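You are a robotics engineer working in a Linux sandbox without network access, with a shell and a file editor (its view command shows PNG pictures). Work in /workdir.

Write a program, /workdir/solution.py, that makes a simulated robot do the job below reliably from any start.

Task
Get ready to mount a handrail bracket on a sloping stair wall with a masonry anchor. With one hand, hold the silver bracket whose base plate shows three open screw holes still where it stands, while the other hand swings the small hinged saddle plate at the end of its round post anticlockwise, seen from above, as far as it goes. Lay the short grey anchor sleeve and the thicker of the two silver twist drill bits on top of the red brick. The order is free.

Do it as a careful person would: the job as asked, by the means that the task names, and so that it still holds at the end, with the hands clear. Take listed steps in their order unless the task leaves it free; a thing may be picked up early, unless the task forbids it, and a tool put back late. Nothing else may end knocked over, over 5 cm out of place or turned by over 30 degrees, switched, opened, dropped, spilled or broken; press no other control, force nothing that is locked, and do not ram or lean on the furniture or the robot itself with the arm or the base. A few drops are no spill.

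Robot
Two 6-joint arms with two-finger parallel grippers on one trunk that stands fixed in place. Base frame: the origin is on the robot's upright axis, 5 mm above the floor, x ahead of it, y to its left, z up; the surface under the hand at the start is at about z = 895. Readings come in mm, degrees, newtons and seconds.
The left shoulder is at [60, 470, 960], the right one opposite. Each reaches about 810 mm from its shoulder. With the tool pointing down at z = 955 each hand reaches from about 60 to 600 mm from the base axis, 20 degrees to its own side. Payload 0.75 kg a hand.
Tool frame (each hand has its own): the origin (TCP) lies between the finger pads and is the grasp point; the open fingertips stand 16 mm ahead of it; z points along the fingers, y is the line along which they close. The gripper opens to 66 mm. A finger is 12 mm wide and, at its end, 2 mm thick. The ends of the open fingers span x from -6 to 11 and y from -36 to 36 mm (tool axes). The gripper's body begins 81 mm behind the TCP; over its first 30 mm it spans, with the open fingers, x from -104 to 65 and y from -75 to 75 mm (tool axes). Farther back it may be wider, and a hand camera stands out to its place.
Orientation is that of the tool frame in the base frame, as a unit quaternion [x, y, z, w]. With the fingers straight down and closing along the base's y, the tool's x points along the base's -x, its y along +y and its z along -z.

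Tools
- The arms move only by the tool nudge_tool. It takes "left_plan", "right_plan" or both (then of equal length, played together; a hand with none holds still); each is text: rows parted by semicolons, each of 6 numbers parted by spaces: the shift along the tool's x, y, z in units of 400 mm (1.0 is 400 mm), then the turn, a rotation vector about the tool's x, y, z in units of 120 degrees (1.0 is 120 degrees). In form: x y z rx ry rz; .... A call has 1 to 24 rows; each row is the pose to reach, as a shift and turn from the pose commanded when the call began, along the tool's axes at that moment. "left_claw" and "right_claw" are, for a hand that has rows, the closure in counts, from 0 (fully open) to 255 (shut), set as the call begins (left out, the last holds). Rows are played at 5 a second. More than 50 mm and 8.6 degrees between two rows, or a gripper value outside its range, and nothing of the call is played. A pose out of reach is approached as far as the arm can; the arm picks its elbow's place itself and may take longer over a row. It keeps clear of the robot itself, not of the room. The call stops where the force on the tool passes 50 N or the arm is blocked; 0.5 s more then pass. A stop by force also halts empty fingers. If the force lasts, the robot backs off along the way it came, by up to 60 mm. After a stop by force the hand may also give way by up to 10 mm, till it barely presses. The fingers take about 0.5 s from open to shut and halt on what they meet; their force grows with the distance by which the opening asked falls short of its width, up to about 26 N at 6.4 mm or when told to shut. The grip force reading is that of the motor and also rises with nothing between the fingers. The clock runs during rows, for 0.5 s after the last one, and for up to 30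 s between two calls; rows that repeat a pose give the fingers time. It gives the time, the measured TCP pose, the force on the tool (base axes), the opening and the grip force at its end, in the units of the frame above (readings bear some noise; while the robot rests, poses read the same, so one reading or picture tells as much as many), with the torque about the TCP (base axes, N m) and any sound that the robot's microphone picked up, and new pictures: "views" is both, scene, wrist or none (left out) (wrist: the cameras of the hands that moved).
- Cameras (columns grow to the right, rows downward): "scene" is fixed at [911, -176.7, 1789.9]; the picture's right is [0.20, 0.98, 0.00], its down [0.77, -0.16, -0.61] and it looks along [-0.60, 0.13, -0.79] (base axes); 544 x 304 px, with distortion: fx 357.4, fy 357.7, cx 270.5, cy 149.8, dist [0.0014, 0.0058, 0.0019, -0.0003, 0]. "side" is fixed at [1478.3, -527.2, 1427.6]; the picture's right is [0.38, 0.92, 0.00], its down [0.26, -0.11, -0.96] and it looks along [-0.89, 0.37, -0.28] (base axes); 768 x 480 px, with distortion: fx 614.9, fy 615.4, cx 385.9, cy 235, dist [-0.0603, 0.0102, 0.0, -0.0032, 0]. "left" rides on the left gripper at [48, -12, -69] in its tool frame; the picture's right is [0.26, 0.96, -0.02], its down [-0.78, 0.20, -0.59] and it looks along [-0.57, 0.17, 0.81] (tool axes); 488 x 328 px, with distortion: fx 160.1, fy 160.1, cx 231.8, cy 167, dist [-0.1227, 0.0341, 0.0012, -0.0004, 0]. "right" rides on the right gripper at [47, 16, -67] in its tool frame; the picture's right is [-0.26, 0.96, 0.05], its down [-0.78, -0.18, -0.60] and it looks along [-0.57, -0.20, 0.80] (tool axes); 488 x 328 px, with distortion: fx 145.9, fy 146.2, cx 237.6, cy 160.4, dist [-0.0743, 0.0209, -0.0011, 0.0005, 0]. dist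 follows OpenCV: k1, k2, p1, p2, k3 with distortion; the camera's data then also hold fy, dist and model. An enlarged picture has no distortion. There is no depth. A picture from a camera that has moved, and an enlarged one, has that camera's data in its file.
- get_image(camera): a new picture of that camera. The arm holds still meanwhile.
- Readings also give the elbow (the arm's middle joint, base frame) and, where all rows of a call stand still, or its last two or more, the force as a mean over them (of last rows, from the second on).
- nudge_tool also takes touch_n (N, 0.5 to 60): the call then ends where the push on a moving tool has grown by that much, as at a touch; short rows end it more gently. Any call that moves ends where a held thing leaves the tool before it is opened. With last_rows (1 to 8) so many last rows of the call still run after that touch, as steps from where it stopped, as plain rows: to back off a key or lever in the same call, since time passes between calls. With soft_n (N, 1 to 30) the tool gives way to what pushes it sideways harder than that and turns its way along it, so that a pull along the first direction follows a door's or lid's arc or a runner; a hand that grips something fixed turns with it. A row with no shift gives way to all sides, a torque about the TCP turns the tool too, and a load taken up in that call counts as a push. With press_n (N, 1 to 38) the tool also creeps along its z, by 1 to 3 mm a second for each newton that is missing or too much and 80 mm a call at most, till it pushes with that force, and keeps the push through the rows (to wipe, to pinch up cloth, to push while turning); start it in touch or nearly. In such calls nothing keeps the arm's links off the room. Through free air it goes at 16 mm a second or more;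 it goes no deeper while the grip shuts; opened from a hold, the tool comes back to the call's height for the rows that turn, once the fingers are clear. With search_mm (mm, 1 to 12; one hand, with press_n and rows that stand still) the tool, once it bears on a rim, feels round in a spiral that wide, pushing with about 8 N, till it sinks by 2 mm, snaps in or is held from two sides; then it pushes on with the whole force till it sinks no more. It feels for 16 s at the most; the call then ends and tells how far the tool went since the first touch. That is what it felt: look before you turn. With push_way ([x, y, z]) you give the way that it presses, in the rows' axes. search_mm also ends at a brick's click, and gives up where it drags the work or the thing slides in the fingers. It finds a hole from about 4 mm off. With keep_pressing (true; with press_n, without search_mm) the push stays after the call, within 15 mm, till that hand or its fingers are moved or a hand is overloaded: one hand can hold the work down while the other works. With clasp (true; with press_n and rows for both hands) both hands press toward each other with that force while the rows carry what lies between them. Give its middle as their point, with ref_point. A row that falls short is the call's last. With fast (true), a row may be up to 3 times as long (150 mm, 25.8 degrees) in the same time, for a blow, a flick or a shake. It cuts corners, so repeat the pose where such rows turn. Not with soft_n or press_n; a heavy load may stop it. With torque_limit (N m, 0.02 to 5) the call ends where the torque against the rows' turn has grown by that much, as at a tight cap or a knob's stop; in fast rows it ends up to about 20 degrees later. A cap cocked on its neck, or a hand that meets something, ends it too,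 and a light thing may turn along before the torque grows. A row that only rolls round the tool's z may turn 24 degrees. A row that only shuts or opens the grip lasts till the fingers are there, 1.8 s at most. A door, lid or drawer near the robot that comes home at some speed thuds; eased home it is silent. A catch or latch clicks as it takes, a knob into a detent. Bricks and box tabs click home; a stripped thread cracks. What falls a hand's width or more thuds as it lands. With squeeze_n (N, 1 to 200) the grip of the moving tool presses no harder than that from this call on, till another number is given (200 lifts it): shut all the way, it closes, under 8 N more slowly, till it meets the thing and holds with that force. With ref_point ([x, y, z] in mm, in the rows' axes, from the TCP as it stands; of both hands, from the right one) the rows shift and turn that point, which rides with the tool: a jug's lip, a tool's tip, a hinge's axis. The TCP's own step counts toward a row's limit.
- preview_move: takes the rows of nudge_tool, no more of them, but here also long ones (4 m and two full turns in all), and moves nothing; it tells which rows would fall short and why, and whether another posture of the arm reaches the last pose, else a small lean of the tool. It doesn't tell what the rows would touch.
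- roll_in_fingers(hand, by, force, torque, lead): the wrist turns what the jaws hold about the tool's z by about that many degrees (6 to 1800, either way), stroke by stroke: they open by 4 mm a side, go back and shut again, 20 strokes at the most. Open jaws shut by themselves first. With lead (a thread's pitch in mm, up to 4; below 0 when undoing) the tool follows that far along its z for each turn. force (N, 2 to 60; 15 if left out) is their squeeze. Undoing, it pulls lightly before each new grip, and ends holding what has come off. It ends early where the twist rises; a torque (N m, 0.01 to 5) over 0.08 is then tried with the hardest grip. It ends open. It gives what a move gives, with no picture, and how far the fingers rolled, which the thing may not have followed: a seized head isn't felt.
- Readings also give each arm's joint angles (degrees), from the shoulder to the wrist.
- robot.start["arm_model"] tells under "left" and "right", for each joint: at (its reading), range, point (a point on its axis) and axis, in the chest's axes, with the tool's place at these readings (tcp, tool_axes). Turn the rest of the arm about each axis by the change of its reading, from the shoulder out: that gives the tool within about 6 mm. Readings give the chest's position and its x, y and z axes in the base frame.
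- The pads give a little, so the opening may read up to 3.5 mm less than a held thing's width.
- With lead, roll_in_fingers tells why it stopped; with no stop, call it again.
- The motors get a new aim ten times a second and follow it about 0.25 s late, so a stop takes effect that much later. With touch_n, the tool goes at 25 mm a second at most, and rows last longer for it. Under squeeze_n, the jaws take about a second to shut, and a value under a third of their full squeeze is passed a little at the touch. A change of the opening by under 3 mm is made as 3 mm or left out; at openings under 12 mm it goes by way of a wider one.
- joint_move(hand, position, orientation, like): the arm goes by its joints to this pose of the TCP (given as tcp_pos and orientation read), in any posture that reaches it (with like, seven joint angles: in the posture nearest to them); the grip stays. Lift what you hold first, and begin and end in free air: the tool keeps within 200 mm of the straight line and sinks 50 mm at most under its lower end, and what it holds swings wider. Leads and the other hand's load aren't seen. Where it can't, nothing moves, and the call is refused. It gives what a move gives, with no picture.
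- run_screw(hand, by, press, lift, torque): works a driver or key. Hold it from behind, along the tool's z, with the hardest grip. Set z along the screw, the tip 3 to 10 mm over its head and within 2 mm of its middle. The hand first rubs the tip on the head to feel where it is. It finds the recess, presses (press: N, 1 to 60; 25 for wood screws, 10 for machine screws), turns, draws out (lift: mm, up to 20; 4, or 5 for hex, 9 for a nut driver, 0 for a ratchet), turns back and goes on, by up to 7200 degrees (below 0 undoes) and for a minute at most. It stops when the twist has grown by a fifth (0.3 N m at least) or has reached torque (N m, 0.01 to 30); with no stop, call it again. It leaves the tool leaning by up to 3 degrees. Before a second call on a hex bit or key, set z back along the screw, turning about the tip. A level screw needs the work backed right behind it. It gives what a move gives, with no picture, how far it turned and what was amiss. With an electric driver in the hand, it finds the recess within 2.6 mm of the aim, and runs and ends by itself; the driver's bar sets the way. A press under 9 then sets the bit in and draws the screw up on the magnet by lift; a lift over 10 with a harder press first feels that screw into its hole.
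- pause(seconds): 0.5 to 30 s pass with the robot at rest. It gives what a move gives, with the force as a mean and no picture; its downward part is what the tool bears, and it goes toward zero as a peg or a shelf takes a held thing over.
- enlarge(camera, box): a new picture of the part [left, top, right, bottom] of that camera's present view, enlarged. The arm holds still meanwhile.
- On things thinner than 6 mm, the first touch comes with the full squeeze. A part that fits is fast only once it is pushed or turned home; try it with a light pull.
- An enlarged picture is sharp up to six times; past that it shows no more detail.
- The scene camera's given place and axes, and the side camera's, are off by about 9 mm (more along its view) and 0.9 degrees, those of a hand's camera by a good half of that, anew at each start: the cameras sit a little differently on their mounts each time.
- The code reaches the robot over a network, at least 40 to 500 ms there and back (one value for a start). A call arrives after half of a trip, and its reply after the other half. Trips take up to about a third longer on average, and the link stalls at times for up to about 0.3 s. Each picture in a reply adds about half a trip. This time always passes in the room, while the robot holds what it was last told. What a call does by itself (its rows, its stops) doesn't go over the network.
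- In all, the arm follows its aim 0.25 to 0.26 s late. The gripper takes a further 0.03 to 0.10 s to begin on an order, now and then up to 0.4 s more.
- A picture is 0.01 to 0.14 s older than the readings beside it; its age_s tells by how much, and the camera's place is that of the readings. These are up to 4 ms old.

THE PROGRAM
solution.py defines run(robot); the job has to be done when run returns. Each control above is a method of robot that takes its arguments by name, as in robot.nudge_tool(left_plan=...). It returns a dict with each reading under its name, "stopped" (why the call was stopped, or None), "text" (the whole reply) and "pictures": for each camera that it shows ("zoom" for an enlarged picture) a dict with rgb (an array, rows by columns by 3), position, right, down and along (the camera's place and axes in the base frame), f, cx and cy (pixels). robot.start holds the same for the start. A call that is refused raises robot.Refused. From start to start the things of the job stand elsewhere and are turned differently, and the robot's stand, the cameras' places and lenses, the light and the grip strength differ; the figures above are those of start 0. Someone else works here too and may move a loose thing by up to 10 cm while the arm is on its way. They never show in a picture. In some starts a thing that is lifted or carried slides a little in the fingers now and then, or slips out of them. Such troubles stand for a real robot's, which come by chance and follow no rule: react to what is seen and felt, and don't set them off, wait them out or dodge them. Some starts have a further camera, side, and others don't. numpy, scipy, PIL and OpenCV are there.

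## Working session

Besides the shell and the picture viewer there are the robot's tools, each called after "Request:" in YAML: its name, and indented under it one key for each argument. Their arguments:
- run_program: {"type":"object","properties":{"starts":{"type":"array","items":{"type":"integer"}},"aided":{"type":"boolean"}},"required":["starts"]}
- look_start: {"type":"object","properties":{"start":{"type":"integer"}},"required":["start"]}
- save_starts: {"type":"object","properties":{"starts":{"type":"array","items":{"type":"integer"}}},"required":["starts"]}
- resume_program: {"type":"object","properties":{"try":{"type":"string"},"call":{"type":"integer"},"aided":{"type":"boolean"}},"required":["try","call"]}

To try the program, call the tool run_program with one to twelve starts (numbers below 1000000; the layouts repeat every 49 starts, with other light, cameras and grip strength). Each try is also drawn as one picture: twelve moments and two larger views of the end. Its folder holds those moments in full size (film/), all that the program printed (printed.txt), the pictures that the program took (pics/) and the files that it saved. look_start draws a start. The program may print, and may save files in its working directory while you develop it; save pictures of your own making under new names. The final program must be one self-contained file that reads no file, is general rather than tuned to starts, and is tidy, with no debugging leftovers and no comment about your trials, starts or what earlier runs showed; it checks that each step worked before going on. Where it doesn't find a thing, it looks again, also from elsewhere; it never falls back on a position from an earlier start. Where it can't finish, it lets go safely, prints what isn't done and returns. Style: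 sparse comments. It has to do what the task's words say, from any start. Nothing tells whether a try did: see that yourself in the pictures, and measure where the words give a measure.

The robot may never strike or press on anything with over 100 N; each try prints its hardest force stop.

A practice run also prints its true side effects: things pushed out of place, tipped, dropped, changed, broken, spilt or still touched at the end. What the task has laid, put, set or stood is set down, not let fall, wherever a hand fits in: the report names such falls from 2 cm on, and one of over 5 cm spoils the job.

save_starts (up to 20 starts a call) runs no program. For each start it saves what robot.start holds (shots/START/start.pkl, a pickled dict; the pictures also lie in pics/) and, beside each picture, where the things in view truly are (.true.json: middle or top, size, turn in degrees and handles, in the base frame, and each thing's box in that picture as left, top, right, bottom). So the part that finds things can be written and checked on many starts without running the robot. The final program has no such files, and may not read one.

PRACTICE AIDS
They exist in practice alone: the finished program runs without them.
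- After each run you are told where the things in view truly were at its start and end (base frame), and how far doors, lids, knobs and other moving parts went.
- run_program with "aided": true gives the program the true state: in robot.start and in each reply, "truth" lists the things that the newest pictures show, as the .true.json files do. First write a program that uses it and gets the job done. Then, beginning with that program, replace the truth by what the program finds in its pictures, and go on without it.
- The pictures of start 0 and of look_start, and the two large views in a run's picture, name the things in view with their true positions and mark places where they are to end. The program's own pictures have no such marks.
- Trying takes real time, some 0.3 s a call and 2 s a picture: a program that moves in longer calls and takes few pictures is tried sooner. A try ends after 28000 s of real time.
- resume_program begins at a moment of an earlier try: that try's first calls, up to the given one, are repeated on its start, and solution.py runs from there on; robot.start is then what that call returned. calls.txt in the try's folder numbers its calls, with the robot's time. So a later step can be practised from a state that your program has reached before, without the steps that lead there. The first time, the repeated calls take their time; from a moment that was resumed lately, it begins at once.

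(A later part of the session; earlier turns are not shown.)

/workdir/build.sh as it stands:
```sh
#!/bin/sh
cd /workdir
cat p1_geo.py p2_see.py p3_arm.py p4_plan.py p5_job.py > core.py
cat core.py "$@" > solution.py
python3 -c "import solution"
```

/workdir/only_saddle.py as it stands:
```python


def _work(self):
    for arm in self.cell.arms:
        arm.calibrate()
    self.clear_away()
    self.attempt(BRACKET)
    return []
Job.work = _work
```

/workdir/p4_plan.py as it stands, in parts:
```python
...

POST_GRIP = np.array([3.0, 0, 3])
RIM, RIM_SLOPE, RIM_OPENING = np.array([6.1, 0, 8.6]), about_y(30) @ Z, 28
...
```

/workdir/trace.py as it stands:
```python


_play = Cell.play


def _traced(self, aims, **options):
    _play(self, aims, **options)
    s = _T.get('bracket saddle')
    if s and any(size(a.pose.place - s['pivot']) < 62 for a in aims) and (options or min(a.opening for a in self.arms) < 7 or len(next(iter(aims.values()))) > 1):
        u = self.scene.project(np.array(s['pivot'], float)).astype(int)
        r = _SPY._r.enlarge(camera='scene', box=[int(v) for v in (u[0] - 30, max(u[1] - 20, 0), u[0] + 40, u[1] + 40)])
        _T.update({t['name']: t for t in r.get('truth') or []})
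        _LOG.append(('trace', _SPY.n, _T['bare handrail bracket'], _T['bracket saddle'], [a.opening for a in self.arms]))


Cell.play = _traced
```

Request:
run_program:
  starts: [85]
  aided: true

```text
start 85: the program ran to its end; ended at 109 s after 104 calls; force stops 0; side effects: the hand isn't clear of bracket; picture: runs/028_start85/film.png
truly, at the start (base frame, mm): bare handrail bracket middle [382.0, 203.0, 932.0], turned -139.0 degrees; bracket saddle middle [425.0, 153.0, 961.0], turned to 0.0 degrees (shut -40.0, open 40.0); lead anchor middle [497.0, 291.0, 899.0], turned -118.0 degrees; brick middle [657.0, 283.0, 927.0], turned 92.0 degrees; thick masonry bit middle [525.0, 264.0, 899.0], turned -34.0 degrees; drill speed slider middle [472.0, -352.0, 1138.0], slid to 0.0 (shut 0.0, open 12.0); hammer drill middle [479.0, -350.0, 1035.0], turned 108.0 degrees; drill direction switch middle [494.0, -345.0, 1075.0], slid to -0.0 (shut -5.0, open 5.0); drill trigger middle [511.0, -340.0, 1057.0], slid to -0.0 (shut 0.0, open 8.0); drill mode collar middle [534.0, -332.0, 1105.0], turned to 45.0 degrees (shut 0.0, open 90.0); safety goggles middle [422.0, -553.0, 929.0], turned 103.0 degrees; pointed pan-head screw middle [494.0, 337.0, 899.0], turned 23.0 degrees; drill chuck middle [565.0, -321.0, 1105.0], turned to 0.0 degrees (shut 0.0, open 150.0); battery pack middle [501.0, -343.0, 920.0], turned 108.0 degrees; pack release button middle [556.0, -324.0, 914.0], turned to -0.0 degrees (shut 0.0, open 12.0); machine screw middle [566.0, 105.0, 899.0], turned 81.0 degrees
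truly, at the end (base frame, mm): bare handrail bracket middle [384.0, 204.0, 932.0], turned -138.0 degrees; bracket saddle middle [429.0, 154.0, 961.0], turned to 0.0 degrees (shut -40.0, open 40.0); lead anchor middle [497.0, 291.0, 899.0], turned -118.0 degrees; brick middle [657.0, 283.0, 927.0], turned 92.0 degrees; thick masonry bit middle [525.0, 264.0, 899.0], turned -34.0 degrees; pointed pan-head screw middle [494.0, 337.0, 899.0], turned 23.0 degrees; machine screw middle [566.0, 105.0, 899.0], turned 81.0 degrees; machine screw middle [557.0, 82.0, 899.0], turned 63.0 degrees; concrete screw middle [553.0, -21.0, 899.0], turned -73.0 degrees; concrete screw middle [554.0, -30.0, 899.0], turned -69.0 degrees; concrete screw middle [553.0, -39.0, 899.0], turned -64.0 degrees; bracket cover plate middle [664.0, -17.0, 898.0], turned 4.0 degrees; thin masonry bit middle [552.0, -142.0, 897.0], turned -65.0 degrees; hammer middle [812.0, 312.0, 910.0], turned -87.0 degrees; brass anchor middle [773.0, 4.0, 903.0], turned -80.0 degrees; parts tray middle [769.0, -10.0, 906.0], turned 85.0 degrees
truly, parts that move: bracket saddle turns from -40 (shut) to 40 (open) degrees: 0 at the start, 0 to 0 on the way, 0 at the end; drill speed slider slides from 0 (shut) to 12 (open) mm: 0 at the start, 0 to 0 on the way, 0 at the end; drill direction switch slides from -5 (shut) to 5 (open) mm: -0 at the start, -0 to -0 on the way, -0 at the end; drill trigger slides from 0 (shut) to 8 (open) mm: -0 at the start, -0 to -0 on the way, -0 at the end; drill mode collar turns from 0 (shut) to 90 (open) degrees: 45 at the start, 45 to 45 on the way, 45 at the end; drill chuck turns from 0 (shut) to 150 (open) degrees: 0 at the start, 0 to 0 on the way, 0 at the end; pack release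 button turns from 0 (shut) to 12 (open) degrees: -0 at the start, -0 to -0 on the way, -0 at the end
[ 0.    0.91 -0.41] z13:15.0/15.0 z10:15.0/15.0 z7:14.6/14.6 z5:14.0/14.0 z3:13.0/13.0 z-0:12.0/12.0 z-3:11.8/11.8 z-7:10.8/10.8 z-12:10.0/10.0
```

```bash
cd /workdir && sed -i 's/^POST_GRIP = np.array(\[3.0, 0, 3\])/POST_GRIP = np.array([3.0, 0, 10.5])/' p4_plan.py && ./build.sh dev.py only_saddle.py trace.py
```

```text
(no output)
```

Request:
run_program:
  starts: [83,84,58]
  aided: true

```text
start 83: the program ran to its end; ended at 112 s after 108 calls; force stops 0; side effects: none; picture: runs/029_start83/film.png
truly, at the start (base frame, mm): bare handrail bracket middle [374.0, 144.0, 930.0], turned -132.0 degrees; bracket saddle middle [424.0, 100.0, 959.0], turned to -0.0 degrees (shut -40.0, open 40.0); lead anchor middle [468.0, 210.0, 898.0], turned -111.0 degrees; brick middle [610.0, 235.0, 925.0], turned -86.0 degrees; thick masonry bit middle [498.0, 186.0, 897.0], turned -27.0 degrees; drill speed slider middle [498.0, -434.0, 1136.0], slid to 0.0 (shut 0.0, open 12.0); hammer drill middle [505.0, -431.0, 1034.0], turned 112.0 degrees; drill direction switch middle [519.0, -426.0, 1073.0], slid to -0.0 (shut -5.0, open 5.0); drill trigger middle [536.0, -419.0, 1055.0], slid to -0.0 (shut 0.0, open 8.0); pointed pan-head screw middle [459.0, 255.0, 897.0], turned 30.0 degrees; drill mode collar middle [558.0, -410.0, 1103.0], turned to 45.0 degrees (shut 0.0, open 90.0); drill chuck middle [588.0, -397.0, 1103.0], turned to 0.0 degrees (shut 0.0, open 150.0); battery pack middle [526.0, -423.0, 918.0], turned 112.0 degrees; safety goggles middle [494.0, -638.0, 925.0], turned 110.0 degrees; pack release button middle [580.0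, -401.0, 912.0], turned to -0.0 degrees (shut 0.0, open 12.0); machine screw middle [558.0, 33.0, 897.0], turned 88.0 degrees
truly, at the end (base frame, mm): bare handrail bracket middle [366.0, 145.0, 930.0], turned -120.0 degrees; bracket saddle middle [424.0, 115.0, 959.0], turned to 38.8 degrees (shut -40.0, open 40.0); lead anchor middle [468.0, 210.0, 898.0], turned -111.0 degrees; brick middle [610.0, 235.0, 925.0], turned -86.0 degrees; thick masonry bit middle [498.0, 186.0, 897.0], turned -27.0 degrees; drill speed slider middle [498.0, -434.0, 1136.0], slid to 0.0 (shut 0.0, open 12.0); hammer drill middle [505.0, -431.0, 1034.0], turned 112.0 degrees; drill direction switch middle [519.0, -426.0, 1073.0], slid to -0.0 (shut -5.0, open 5.0); drill mode collar middle [558.0, -410.0, 1103.0], turned to 45.0 degrees (shut 0.0, open 90.0); drill trigger middle [536.0, -419.0, 1055.0], slid to -0.0 (shut 0.0, open 8.0); drill chuck middle [588.0, -397.0, 1103.0], turned to 0.0 degrees (shut 0.0, open 150.0); pointed pan-head screw middle [459.0, 255.0, 897.0], turned 30.0 degrees; battery pack middle [526.0, -423.0, 918.0], turned 112.0 degrees
truly, parts that move: bracket saddle turns from -40 (shut) to 40 (open) degrees: -0 at the start, -0 to 38.8 on the way, 38.8 at the end; drill speed slider slides from 0 (shut) to 12 (open) mm: 0 at the start, 0 to 0 on the way, 0 at the end; drill direction switch slides from -5 (shut) to 5 (open) mm: -0 at the start, -0 to -0 on the way, -0 at the end; drill trigger slides from 0 (shut) to 8 (open) mm: -0 at the start, -0 to -0 on the way, -0 at the end; drill mode collar turns from 0 (shut) to 90 (open) degrees: 45 at the start, 45 to 45 on the way, 45 at the end; drill chuck turns from 0 (shut) to 150 (open) degrees: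 0 at the start, 0 to 0 on the way, 0 at the end; pack release button turns from 0 (shut) to 12 (open) degrees: -0 at the start, -0 to -0 on the way, -0 at the end

start 84: the program ran to its end; ended at 90 s after 80 calls; force stops 0; side effects: none; picture: runs/029_start84/film.png
truly, at the start (base frame, mm): bare handrail bracket middle [369.0, 146.0, 933.0], turned -124.0 degrees; bracket saddle middle [424.0, 108.0, 962.0], turned to -0.0 degrees (shut -40.0, open 40.0); lead anchor middle [452.0, 230.0, 901.0], turned -115.0 degrees; brick middle [608.0, 233.0, 929.0], turned 105.0 degrees; thick masonry bit middle [481.0, 204.0, 900.0], turned -31.0 degrees; drill speed slider middle [448.0, -413.0, 1139.0], slid to 0.0 (shut 0.0, open 12.0); hammer drill middle [455.0, -416.0, 1037.0], turned 68.0 degrees; drill direction switch middle [469.0, -421.0, 1077.0], slid to -0.0 (shut -5.0, open 5.0); drill trigger middle [486.0, -428.0, 1059.0], slid to -0.0 (shut 0.0, open 8.0); drill mode collar middle [508.0, -437.0, 1106.0], turned to 45.0 degrees (shut 0.0, open 90.0); drill chuck middle [539.0, -449.0, 1106.0], turned to 0.0 degrees (shut 0.0, open 150.0); pointed pan-head screw middle [446.0, 276.0, 901.0], turned 26.0 degrees; battery pack middle [476.0, -424.0, 921.0], turned 68.0 degrees; safety goggles middle [418.0, -618.0, 933.0], turned 106.0 degrees; pack release button middle [530.0, -446.0, 916.0], turned to -0.0 degrees (shut 0.0, open 12.0); machine screw middle [530.0, 47.0, 900.0], turned 84.0 degrees
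truly, at the end (base frame, mm): bare handrail bracket middle [351.0, 146.0, 933.0], turned -111.0 degrees; bracket saddle middle [413.0, 121.0, 962.0], turned to 0.2 degrees (shut -40.0, open 40.0); lead anchor middle [452.0, 230.0, 901.0], turned -115.0 degrees; brick middle [608.0, 233.0, 929.0], turned 105.0 degrees; thick masonry bit middle [481.0, 204.0, 900.0], turned -31.0 degrees; drill speed slider middle [448.0, -413.0, 1139.0], slid to 0.0 (shut 0.0, open 12.0); hammer drill middle [455.0, -416.0, 1037.0], turned 68.0 degrees; drill direction switch middle [469.0, -421.0, 1077.0], slid to -0.0 (shut -5.0, open 5.0); drill mode collar middle [508.0, -437.0, 1106.0], turned to 45.0 degrees (shut 0.0, open 90.0); drill trigger middle [486.0, -428.0, 1059.0], slid to -0.0 (shut 0.0, open 8.0); drill chuck middle [539.0, -449.0, 1106.0], turned to 0.0 degrees (shut 0.0, open 150.0); pointed pan-head screw middle [446.0, 276.0, 901.0], turned 26.0 degrees; battery pack middle [476.0, -424.0, 921.0], turned 68.0 degrees; pack release button middle [530.0, -446.0, 916.0], turned to -0.0 degrees (shut 0.0, open 12.0); thin masonry bit middle [529.0, -200.0, 899.0], turned -62.0 degrees; safety goggles middle [418.0, -618.0, 933.0], turned 106.0 degrees
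truly, parts that move: bracket saddle turns from -40 (shut) to 40 (open) degrees: -0 at the start, -0 to 0.2 on the way, 0.2 at the end; drill speed slider slides from 0 (shut) to 12 (open) mm: 0 at the start, 0 to 0 on the way, 0 at the end; drill direction switch slides from -5 (shut) to 5 (open) mm: -0 at the start, -0 to -0 on the way, -0 at the end; drill trigger slides from 0 (shut) to 8 (open) mm: -0 at the start, -0 to -0 on the way, -0 at the end; drill mode collar turns from 0 (shut) to 90 (open) degrees: 45 at the start, 45 to 45 on the way, 45 at the end; drill chuck turns from 0 (shut) to 150 (open) degrees: 0 at the start, 0 to 0 on the way, 0 at the end; pack release button turns from 0 (shut) to 12 (open) degrees: -0 at the start, -0 to -0 on the way, -0 at the end
bracket: the left hand does not see the bracket where it was

start 58: the program ran to its end; ended at 117 s after 86 calls; force stops 0; side effects: none; picture: runs/029_start58/film.png
truly, at the start (base frame, mm): bare handrail bracket middle [458.0, 111.0, 941.0], turned 120.0 degrees; bracket saddle middle [401.0, 77.0, 970.0], turned to -0.0 degrees (shut -40.0, open 40.0); lead anchor middle [570.0, 209.0, 909.0], turned -122.0 degrees; brick middle [703.0, 161.0, 937.0], turned -94.0 degrees; thick masonry bit middle [596.0, 180.0, 908.0], turned -38.0 degrees; drill speed slider middle [482.0, -434.0, 1147.0], slid to 0.0 (shut 0.0, open 12.0); hammer drill middle [489.0, -432.0, 1045.0], turned 106.0 degrees; drill direction switch middle [504.0, -428.0, 1084.0], slid to -0.0 (shut -5.0, open 5.0); drill trigger middle [522.0, -423.0, 1066.0], slid to -0.0 (shut 0.0, open 8.0); drill mode collar middle [545.0, -417.0, 1114.0], turned to 45.0 degrees (shut 0.0, open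 90.0); drill chuck middle [576.0, -408.0, 1114.0], turned to 0.0 degrees (shut 0.0, open 150.0); battery pack middle [511.0, -426.0, 929.0], turned 106.0 degrees; safety goggles middle [437.0, -629.0, 938.0], turned 100.0 degrees; pointed pan-head screw middle [570.0, 255.0, 908.0], turned 19.0 degrees; pack release button middle [567.0, -410.0, 924.0], turned to -0.0 degrees (shut 0.0, open 12.0); machine screw middle [626.0, 18.0, 908.0], turned 77.0 degrees
truly, at the end (base frame, mm): bare handrail bracket middle [458.0, 113.0, 941.0], turned 122.0 degrees; bracket saddle middle [405.0, 75.0, 970.0], turned to 40.0 degrees (shut -40.0, open 40.0); lead anchor middle [570.0, 209.0, 909.0], turned -122.0 degrees; brick middle [703.0, 161.0, 937.0], turned -94.0 degrees; thick masonry bit middle [596.0, 180.0, 908.0], turned -38.0 degrees; drill speed slider middle [482.0, -434.0, 1147.0], slid to 0.0 (shut 0.0, open 12.0); hammer drill middle [489.0, -432.0, 1045.0], turned 106.0 degrees; drill direction switch middle [504.0, -428.0, 1084.0], slid to -0.0 (shut -5.0, open 5.0); drill trigger middle [522.0, -423.0, 1066.0], slid to -0.0 (shut 0.0, open 8.0); drill mode collar middle [545.0, -417.0, 1114.0], turned to 45.0 degrees (shut 0.0, open 90.0); drill chuck middle [576.0, -408.0, 1114.0], turned to 0.0 degrees (shut 0.0, open 150.0); battery pack middle [511.0, -426.0, 929.0], turned 106.0 degrees; pack release button middle [567.0, -410.0, 924.0], turned to -0.0 degrees (shut 0.0, open 12.0)
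truly, parts that move: bracket saddle turns from -40 (shut) to 40 (open) degrees: -0 at the start, -0 to 40 on the way, 40 at the end; drill speed slider slides from 0 (shut) to 12 (open) mm: 0 at the start, 0 to 0 on the way, 0 at the end; drill direction switch slides from -5 (shut) to 5 (open) mm: -0 at the start, -0 to -0 on the way, -0 at the end; drill trigger slides from 0 (shut) to 8 (open) mm: -0 at the start, -0 to -0 on the way, -0 at the end; drill mode collar turns from 0 (shut) to 90 (open) degrees: 45 at the start, 45 to 45 on the way, 45 at the end; drill chuck turns from 0 (shut) to 150 (open) degrees: 0 at the start, 0 to 0 on the way, 0 at the end; pack release button turns from 0 (shut) to 12 (open) degrees: -0 at the start, -0 to -0 on the way, -0 at the end
```

```bash
cd /workdir && ls && wc -l p*.py && cat build.sh && cat p4_plan.py
```

```text
R.pkl
an.sh
an1.py
an2.py
bm.py
build.sh
cl.py
core.py
cv.py
dev.py
dev_truth.py
ds.py
ed.py
feats.pkl
fing.py
fv.py
hp.py
jl.py
jt.py
jw.py
kin.py
lg.py
mont.py
mv.py
on.py
only_saddle.py
p1_geo.py
p2_old.txt
p2_see.py
p3_arm.py
p3_v20.txt
p4_edge.txt
p4_plan.py
p4_push.txt
p4_v24.txt
p5_job.py
p5_push.txt
p5_v20.txt
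p5_v24.txt
pics
pk.py
rel.py
rl.py
runs
shape.pkl
shape.py
shots
sj.py
solution.py
st.py
start0
t1.py
t10.py
t11.py
t12.py
t13.py
t14.py
t15.py
t16.py
t17.py
t18.pkl
t18.py
t19.py
t2.py
t20.py
t21.py
t22.py
t23.py
t24.py
t25.py
t26.py
t27.py
t28.py
t29.py
t3.py
t30.py
t31.py
t32.py
t33.py
t34.py
t35.py
t36.py
t37.py
t4.py
t5.py
t6.py
t7.py
t8.py
t9.py
tl.py
tq.py
tr.py
trace.py
v
x_depth.py
x_lean.py
  166 p1_geo.py
  568 p2_see.py
  324 p3_arm.py
  153 p4_plan.py
  335 p5_job.py
    9 pk.py
 1555 total
#!/bin/sh
cd /workdir
cat p1_geo.py p2_see.py p3_arm.py p4_plan.py p5_job.py > core.py
cat core.py "$@" > solution.py
python3 -c "import solution"
# Plans: hand poses in the frame of the thing that they work on

POST_GRIP = np.array([3.0, 0, 10.5])
RIM, RIM_SLOPE, RIM_OPENING = np.array([6.1, 0, 8.6]), about_y(30) @ Z, 28
RIM_LOAD = Load(0.6, 8, RIM_OPENING)
OVERTURN = 9.0


def attitude(course, lean, tilt=0.0):
    """Fingers down and camera ahead, leant forward, tilted sideways and set on a course."""
    return about_z(course) @ turn(tilt * X) @ about_y(-lean) @ DOWN


def backed(pose, distance, rise=0.0):
    return pose.moved(rise * Z - distance * pose.axes[:, 2])


def crowding(gap, least, ample):
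    return np.inf if gap < least else 2 * max(0.0, (ample - gap) / (ample - least)) ** 2


def lowest(pose):
    return pose(skin_of(HAND_BODY))[:, 2].min()


def cheapest(options, further):
    """The (cost, choice) option that is cheapest with its further cost added, which is slow to reckon."""
    lead = np.inf, None
    for cost, choice in sorted(options, key=lambda option: option[0]):
        if cost >= lead[0]:
            break
        lead = min(lead, (cost + further(choice), choice), key=lambda option: option[0])
    return lead


def chosen(options, further, excuse):
    _, choice = cheapest(options, further)
    if choice is None:
        raise Hopeless(excuse)
    return choice


def holds(arm, bracket, hindrance):
    """Grips on the post, far enough ahead of the upright that no fingertip pries at it."""
    for facing, lean, tilt in product((1, -1), range(-12, 61, 12), range(-66, 67, 6)):
        spot = BRACKET.pivot * Z + (11 + 10 / np.cos(np.radians(lean)) + abs(tilt) / 20) * X
        hold = Pose.putting(POST_GRIP, spot, attitude(90 - 90 * facing, facing * lean, tilt))
        pose = bracket @ hold
        cost = 3 * arm.linkage.strain(backed(pose, 50, 45), backed(pose, 30, 20), pose)
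        if cost < np.inf:
            cost += (min(facing * lean, 0) / 28) ** 2 + (tilt / 45) ** 2 + ((lean - 40) / 50) ** 2 + crowding(lowest(hold), 15, 50)
            yield cost + hindrance(pose, FULL_OPENING), hold


@dataclass
class Twist:
    """A pinch on the faces of the saddle's upper rim. Shutting the jaws brings the saddle round to the first angle."""
    pinch: Pose
    first: float

    def at(self, angle, deeper=0.0):
        return BRACKET.saddle(max(angle, self.first)) @ self.pinch.moved(-deeper * RIM_SLOPE)

    def sweep(self, count):
        return [self.at(angle) for angle in np.linspace(self.first, BRACKET.stop + OVERTURN, count)]


def twists(arm, bracket, hindrance):
    for facing, lean, tilt, ahead in product((1, -1), range(-35, 66, 10), (22, 28, 34, 40), (0, 12, 24)):
        axes = attitude(90 * facing, lean, facing * tilt)
        twist = Twist(Pose.putting(TIP, RIM + 5 * abs(axes[1, 2]) * RIM_SLOPE, axes), bracket.angle + ahead)
        poses = [bracket.pose @ pose for pose in twist.sweep(5)]
        cost = 3 * arm.linkage.strain(backed(poses[0], 45, 25), *poses, backed(poses[-1], 32, 10))
        if cost < np.inf and twist.first <= max(bracket.angle, BRACKET.stop):
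            cost += ((tilt - 28) / 8) ** 2 + ((lean - 20) / 50) ** 2 + ahead / 24 + crowding(lowest(twist.at(0)), 15, 50)
            yield cost + max(hindrance(pose, RIM_OPENING) for pose in poses[::4]), twist


def plan_swing(arms, bracket, hindrance):
    """Holder, hold, turner and twist."""
    def between(choice):
        _, hold, _, twist = choice
        cost = 0
        for pose in twist.sweep(2):
            cost += crowding(clearance(hold, HAND_BODY, pose, HAND_BODY), 15, 45)
            cost += crowding(clearance(hold, hand_solids(16), pose, hand_solids(RIM_OPENING)), 6, 16) if cost < np.inf else 0
        return cost

    options = [(a + b, (holder, hold, turner, twist)) for holder, turner in (arms, arms[::-1]) for (a, hold), (b, twist)
               in product(holds(holder, bracket.pose, hindrance), twists(turner, bracket, hindrance))]
    return chosen(options, between, 'it is not within reach of both hands')


@lru_cache(maxsize=None)
def pinch(course, lean, tilt):
    """The hand on a rod that lies along the course at the origin, its fingertips down on the surface."""
    axes = attitude(course, lean, tilt)
    return Pose.putting(TIP, 5 * abs(axes[2, 0]) * Z, axes)


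def rolling(course, tilt):
    """How far a rod runs off the lower finger of a tilted hand."""
    return 36 * ramp(abs(tilt), 32, 48) * np.sign(tilt) * about_z(course) @ Y


@lru_cache(maxsize=None)
def layings(rod):
    """Places, courses and tilts on the brick, with their costs; half of the top is best left for the other rod."""
    options = []
    for x, y, course, tilt in product(range(-64, 65, 16), range(-27, 28, 9), range(0, 360, 20), range(-48, 49, 12)):
        spot = np.array([x, y, BRICK.height])
        rest = np.abs(spot + 0.65 * rolling(course, tilt))[:2]
        overhang = max(0, *(rest + rod.radius * np.abs(about_z(course)[:2, 0]) - [92, 45]))
        options.append((size([(rest[0] - 32) / 28, rest[1] / 13, tilt / 24, overhang / 12]) ** 2, (spot, course, tilt)))
    return options


def plan_laying(arm, rod, lean, brick, taken):
    """The cost of laying a rod on the brick, clear of the rods on it, and the hand's pose for that."""
    def hand_at(spot, course, tilt):
        return pinch(course, lean, tilt).moved(spot)

    def further(choice):
        (spot, course, tilt), hand = choice, hand_at(*choice)
        cost = 3 * arm.linkage.strain((brick @ hand).moved(20 * Z))
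        for other in taken if cost < np.inf else ():
            run = [Pose(spot + share * rolling(course, tilt), about_z(course)) for share in (0, 0.8)]
            cost += 4 * crowding(min(clearance(pose, rod.solids, *other) for pose in run), 3, 33)
            cost += crowding(clearance(hand, fingers(18), *other), 5, 18)
        return cost

    cost, choice = cheapest(layings(rod), further)
    return cost, choice and hand_at(*choice)


def plan_pick(arms, rod, place, brick, hindrance, taken):
    """Arm, lean and pinch; the lean has to suit the laying too, since the rod must come down level."""
    @lru_cache(maxsize=None)
    def laying(arm, lean):
        return plan_laying(arm, rod, lean, brick, taken)[0]

    def further(choice):
        arm, lean, hand = choice
        return hindrance(place @ hand, rod.width + 10) + laying(arm, lean)

    options = []
    for arm, course, lean, tilt in product(arms, (0, 180), range(-36, 37, 6), range(-25, 26, 5)):
        hand = pinch(course, lean, tilt)
        cost = 3 * arm.linkage.strain(backed(place @ hand, 0, 36), place @ hand)
        options.append((cost + ((lean - 10) / 30) ** 2 + (tilt / 6) ** 2 + crowding(lowest(hand), 14, 30), (arm, lean, hand)))
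    return chosen(options, further, f'no hand can take the {rod.name} to the brick')
```

```bash
cd /workdir && cat p5_job.py
```

```text
# The job

class Job:
    bench = [(x, y) for y in (0, 240, -240, 480, -480) for x in (400, 560)]
    attempts = 6

    def __init__(self, robot):
        self.cell = Cell(robot)
        self.troubles = (Trouble, robot.Refused)
        self.table = 895.0
        self.known = {}
        self.swung = False
        self.left_at, self.laid = {}, {}
        self.goes, self.failures = Counter(), []

    # Looking

    def obstacles(self, but):
        return [(seen.pose, shape.solids) for shape, seen in self.known.items() if shape.bulky and shape is not but]

    def scan(self, camera, shape, centre, reach, height):
        """The thing within reach of a place, however it is turned, or None."""
        blockers = [(pose, solids, 3) for pose, solids in self.obstacles(shape) if camera is self.cell and shape.bulky]
        view = camera.view(around(centre + shape.middle, reach + shape.radius, shape.middle[2]), shape.detail, blockers)
        guess = Sighting(Pose(centre), on_red=centre[2] > self.table + BRICK.height / 2)
        seen = view and shape.find(view, guess, reach, 180, height)
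        return replace(seen, pose=seen.pose.level()) if seen and shape.confirms(view, seen) else None

    def spots(self, near):
        return sorted((np.array([x, y, self.table]) for x, y in self.bench), key=lambda spot: size((spot - near)[:2]))

    def hover(self, arm, centre):
        """Aim a hand's camera at a part of the bench from high above it, if the arm reaches."""
        self.park(self.cell.other(arm))
        for lean in range(0, -50, -6):
            axes = attitude(heading(arm.linkage.shoulder - centre), lean)
            gaze = axes @ about_y(-16) @ Z
            pose = Pose.putting(LENS, centre + gaze * (self.table + 350 - centre[2]) / gaze[2], axes)
            if arm.linkage.strain(pose) < 1:
                self.travel(arm, pose)
                return True
        return False

    def calibrate(self):
        """Fingertips do not show against dark things, so move on until they do."""
        for arm in [arm for arm in self.cell.arms if not arm.calibrate()]:
            for spot in self.spots(arm.linkage.shoulder / 2):
                with suppress(*self.troubles):
                    if self.hover(arm, spot) and arm.calibrate():
                        break

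    def look_out(self, shape, centre):
        arm = min(self.cell.arms, key=lambda one: size(one.linkage.shoulder - centre))
        return self.scan(arm, shape, centre, 160, 8) if self.hover(arm, centre) else None

    def survey(self, shape, overview=True):
        """Find a thing on the bench with the scene camera, else from one lookout after another."""
        if shape.bulky:
            likely, spots = [], self.spots(400 * X)
            areas = [(np.array([500, y, self.table]), 270, 1) for y in (50, -450, 550)]
        else:
            likely = [self.known[BRICK].pose.place - 140 * X] + ([self.left_at[shape]] if shape in self.left_at else [])
            likely = [np.r_[place[:2], self.table] for place in likely]
            spots = likely + self.spots(likely[-1])
            areas = [(place, 130, 8) for place in likely]
        overviews = (self.scan(self.cell, shape, *area) for area in areas if overview)
        for seen in chain(overviews, (self.look_out(shape, spot) for spot in spots)):
            if seen and (seen.score > 0.8 or shape.bulky or any(size(seen.pose.place - place) < 200 for place in likely)):
                self.known[shape] = seen
                return seen
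        raise Hopeless(f'the {shape.name} is nowhere in sight')

    def sight(self, arm, shape, guess, reach):
        """The thing as this hand's camera sees it, within reach of the guess."""
        view = arm.view(around(guess.pose(shape.middle), shape.radius + reach + 15, shape.middle[2] + 8), shape.detail)
        seen = view and shape.find(view, guess, reach, 4 + reach / 3, min(3 + reach / 5, 10))
        if not seen or seen.score < shape.least_score:
            raise Trouble(f'the {arm.side} hand does not see the {shape.name} where it was')
        return seen

    def align_scene(self, bracket):
        """Make the scene camera and the table's height agree with what a hand has seen from close by."""
        seen = self.scan(self.cell, BRACKET, bracket.place, 70, 1)
        if seen:
            self.cell.scene_error = self.cell.scene_error + bracket.place - seen.pose.place
        self.table = bracket.place[2]
        self.known[BRACKET] = Sighting(bracket, seen.angle if seen else BRACKET.stop)

    # Moving

    def hindrance(self, shape):
        """The cost of a hand's pose at this thing: for being near others, and for having failed before."""
        def cost(pose, opening):
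            gaps = [clearance(pose, hand_solids(opening), *obstacle) for obstacle in self.obstacles(shape)]
            repeats = sum(size(turn_of(pose.axes @ axes.T)) < 14 for thing, axes in self.failures if thing is shape)
            return 0.7 * repeats + 8 * sum(crowding(gap, -8, 24) for gap in gaps)
        return cost

    def travel(self, arm, goal, height=210):
        """Go over the clutter to a pose above the work."""
        for level in (height, 170, 130, 0):
            aloft = [pose.moved(max(self.table + min(level, height) - pose(TIP)[2], 0) * Z) for pose in (arm.pose, goal)]
            way = [arm.linkage.eased(pose) for pose in aloft + [goal]]
            if all(arm.path(a, b, 25) is not None for a, b in zip([arm.pose] + way, way)):
                for pose in way:
                    if not arm.near(pose, TIP, 10):
                        arm.go(pose, aloft=True)
                return
        raise Trouble(f'the {arm.side} arm finds no way to its goal')

    def park(self, arm):
        """Wait aloft, where the hand hides little of the bench from the scene camera."""
        def hidden(pose):
            spots, eye = pose.local(np.array(self.spots(480 * X)[:6])), pose.local(self.cell.scene.eye)
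            return sum(solid.hides(spots, eye, 30).sum() for solid in HAND_BODY)

        above = np.r_[arm.linkage.shoulder[:2], self.table + 300]
        ways = np.array([[190, -0.3 * above[1], 0], [235, 0, 0]])
        goal = min((Pose.putting(TIP, above + way, attitude(heading(-way), 0)) for way in ways), key=hidden)
        if size(arm.pose(TIP) - goal(TIP)) > 40:
            try:
                self.travel(arm, goal)
            except self.troubles:
                arm.swing_to(goal)

    def withdraw(self, arm):
        """Let go, back off from the work and park."""
        with suppress(*self.troubles):
            arm.release()
            if arm.pose(TIP)[2] < self.table + 100:
                arm.lift(8)
                arm.go(backed(arm.pose, 32, 3), 10)
        with suppress(*self.troubles):
            self.park(arm)
            if arm.opening < FULL_OPENING - 1:
                arm.grip(FULL_OPENING)

    def clear_away(self):
        for arm in self.cell.arms:
            self.withdraw(arm)

    def close_in(self, arm, shape, seen, hand, stages):
        """Approach a pose on a thing, looking again at each stage."""
        for back, rise, reach in stages:
            arm.settle(backed(seen.pose @ hand, back, rise), tolerance=1 + (back + rise) / 12)
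            seen = self.sight(arm, shape, seen, reach)
        return seen

    # The saddle

    def swing_saddle(self, overview):
        self.survey(BRICK)
        bracket = self.survey(BRACKET, overview)
        holder, hold, turner, twist = plan_swing(self.cell.arms, bracket, self.hindrance(BRACKET))
        self.park(turner)
        self.travel(holder, backed(bracket.pose @ hold, 50, 45))
        seen = self.sight(holder, BRACKET, bracket, 65)
        seen = self.close_in(holder, BRACKET, seen, hold, [(34, 16, 15), (12, 2, 8), (0, 0, 6)])
        holder.settle(seen.pose @ hold, POST_GRIP, 0.8)
        holder.clasp(Load(7, 19, FULL_OPENING))
        holder.bear_down()
        home, seen = holder.pose, replace(seen, pose=seen.pose.level())
        try:
            self.turn_saddle(holder, turner, twist, seen)
        finally:
            self.withdraw(turner)
            holder.settle(home, POST_GRIP, 2.5)
        self.withdraw(holder)
        self.align_scene(seen.pose)
        if self.known[BRACKET].angle < BRACKET.stop - 12:
            raise Trouble('the saddle has not stayed at its stop')
        self.swung = True

    def turn_saddle(self, holder, turner, twist, seen):
        """Turn past the stop by the give of pads and wrists, and again by more if the saddle is seen short of it."""
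        held = Bracket(seen.pose.inverse() @ holder.pose)
        self.travel(turner, backed(seen.pose @ twist.at(seen.angle), 45, 25))
        seen = self.sight(turner, held, seen, 35)
        turner.grip(RIM_OPENING + 16, 1)
        seen = self.close_in(turner, held, seen, twist.at(seen.angle), [(24, 12, 15)])
        overturns, deeper = [OVERTURN + more for more in (0, 5, 8, 11)], 0.0
        while seen.angle < BRACKET.stop - 2.5:
            if not overturns:
                raise Trouble('the saddle is short of its stop')
            holder.check_hold()
            turner.grip(RIM_OPENING, 1)
            hand, swing = twist.at(seen.angle, deeper), BRACKET.stop - max(seen.angle, twist.first)
            seen = self.close_in(turner, held, seen, hand, [(13, 6, 10), (5, 2, 6)])
            turner.settle(seen.pose @ hand, TIP, 0.8)
            try:
                self.stroke(holder, turner, seen.pose @ BRACKET.saddle(0), swing, overturns.pop(0))
            except Trouble:
                # Empty jaws have missed or lost the rim; wide ones have caught the hinge below it.
                deeper += 2.0 * (turner.opening <= RIM_LOAD.thinnest) - 3.0 * (turner.opening >= RIM_LOAD.thickest)
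            turner.release()
            turner.go(backed(turner.pose, 16, 9), 10)
            turner.grip(RIM_OPENING + 16, 1)
            seen = self.sight(turner, held, replace(seen, angle=BRACKET.stop), 15)

    @staticmethod
    def stroke(holder, turner, hinge, swing, overturn):
        """Pinch the rim and turn it about the hinge, giving way where the holder is pushed aside."""
        home = holder.pose(POST_GRIP)
        turner.clasp(RIM_LOAD)
        hand, goal, turned, lag = hinge.inverse() @ turner.pose, turner.pose, 0.0, 0.0
        while turned < swing + overturn + lag:
            if turned < swing:
                # A stiff hinge wedges the jaws apart as it lags behind them.
                lag = 10 * ramp(turner.opening, 2.0, 4.0)
            turned = min(turned + 9.5, swing + overturn + lag)
            give = 0.75 * (turner.pose(TIP) - goal(TIP)) + 0.7 * (home - holder.pose(POST_GRIP))
            goal = hinge @ Pose(axes=about_z(turned)) @ hand
            turner.go(goal.moved(give))
            turner.check_hold()

    # The rods

    def check_laid(self, rod):
        top = self.survey(BRICK).pose(BRICK.height * Z)
        seen = self.scan(self.cell, rod, top, 100, 8)
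        if not seen and size(self.left_at[rod] - top) < BRICK.radius:
            seen = self.look_out(rod, top)
        if seen:
            self.laid[rod] = seen.pose

    def lay(self, rod, overview):
        brick = self.survey(BRICK)
        place = self.survey(rod, overview)
        taken = [(brick.pose.inverse() @ pose, other.solids) for other, pose in self.laid.items()]
        arm, lean, hand = plan_pick(self.cell.arms, rod, place.pose, brick.pose, self.hindrance(rod), taken)
        self.park(self.cell.other(arm))
        self.pick(arm, rod, place, hand)
        source = arm.pose
        try:
            arm.lift(20)
            self.carry(arm, rod, lean, hand, brick, taken)
        finally:
            if arm.holds:
                self.travel(arm, source.moved(40 * Z), BRICK.height + 35)
                arm.set_down(source)
            self.left_at[rod] = arm.pose(TIP)

    def pick(self, arm, rod, place, hand):
        """A wrong guess of the bench's height shifts the rod along the line of sight, so feel for it and look again."""
        self.travel(arm, backed(place.pose @ hand, 60, 40))
        seen = self.sight(arm, rod, place, 50)
        hand = hand.moved(seen.roomiest * X)
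        arm.grip(42, 1)
        seen = self.close_in(arm, rod, seen, hand, [(20, 38, 15), (0, 36, 8)])
        for _ in range(3):
            rise = self.straddle(arm, rod, seen.pose @ hand)
            if abs(rise) < 3.5:
                break
            seen = replace(seen, pose=seen.pose.moved(rise * Z))
            arm.lift(22)
            arm.grip(42, 1)
            seen = self.sight(arm, rod, seen, 15)
            arm.settle(backed(seen.pose @ hand, 0, 25), tolerance=4)
        else:
            raise Trouble('the fingertips do not come down on the bench')
        # Tilted jaws leave the bench as they shut.
        arm.grip(rod.width + 4.5, 1)
        arm.touch_down(arm.pose)
        arm.clasp(Load(rod.width - 4, rod.width + 3, rod.width + 6))

    @staticmethod
    def straddle(arm, rod, goal):
        """Set the fingertips down on both sides of a rod; gives how much higher the bench is than thought."""
        arm.grip(rod.width + 10, 1)
        arm.touch_down(goal)
        return (arm.pose(TIP) - goal(TIP))[2] - arm.opening / 2 * abs(goal.axes[2, 1])

    def carry(self, arm, rod, lean, grip, brick, taken):
        """The brick may have been moved meanwhile; the hand hides much of it, so either camera may vouch for it."""
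        for _ in range(3):
            _, hand = plan_laying(arm, rod, lean, brick.pose, taken)
            if hand is None:
                break
            self.travel(arm, backed(brick.pose @ hand, 0, 38), BRICK.height + 38)
            arm.check_hold()
            middle = brick.pose(BRICK.middle)
            view = self.cell.view(around(middle, BRICK.radius + 115, 40), BRICK.detail)
            afar = BRICK.find(view, brick, 115, 45, 1) if view else Sighting(brick.pose)
            moved = size(afar.pose.level()(hand.place) - brick.pose(hand.place)) > 15
            if moved and afar.score > BRICK.least_score:
                brick = replace(afar, pose=afar.pose.level())
                continue
            rods = [(arm.pose @ grip.inverse(), rod.solids, 7)] + [(brick.pose @ pose, solids, 12) for pose, solids in taken]
            near = BRICK.adjusted(arm.view(around(middle, BRICK.radius, 40), BRICK.detail, rods), brick)
            if near.score > 0.7 * BRICK.least_score:
                return arm.set_down(near.pose @ hand)
            if not moved and afar.score > BRICK.least_score / 3:
                return arm.set_down(brick.pose @ hand)
        raise Trouble(f'the {arm.side} hand does not get to the brick')

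    # The whole

    def attempt(self, shape):
        self.goes[shape] += 1
        overview = self.goes[shape] % 3 > 0
        try:
            if shape is BRACKET:
                self.swing_saddle(overview)
            else:
                self.lay(shape, overview)
        except self.troubles as trouble:
            print(f'{shape.name}: {trouble}')
            self.failures += [(shape, arm.pose.axes) for arm in self.cell.arms]
            self.goes[shape] += 2 * isinstance(trouble, Hopeless)
        self.clear_away()

    def undone(self):
        self.laid = {}
        for rod in self.left_at:
            with suppress(*self.troubles):
                self.check_laid(rod)
            self.clear_away()
        return [BRACKET] * (not self.swung) + [rod for rod in (BIT, SLEEVE) if rod not in self.laid]

    def work(self):
        """Do what can be done; gives the things that are left."""
        self.calibrate()
        self.clear_away()
        while True:
            undone = self.undone()
            hopeful = [shape for shape in undone if self.goes[shape] < self.attempts]
            if not hopeful:
                return undone
            self.attempt(hopeful[0])


def run(robot):
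    for shape in Job(robot).work():
        print('Not done:', 'the saddle is not at its stop' if shape is BRACKET else f'the {shape.name} is not on the brick')
```

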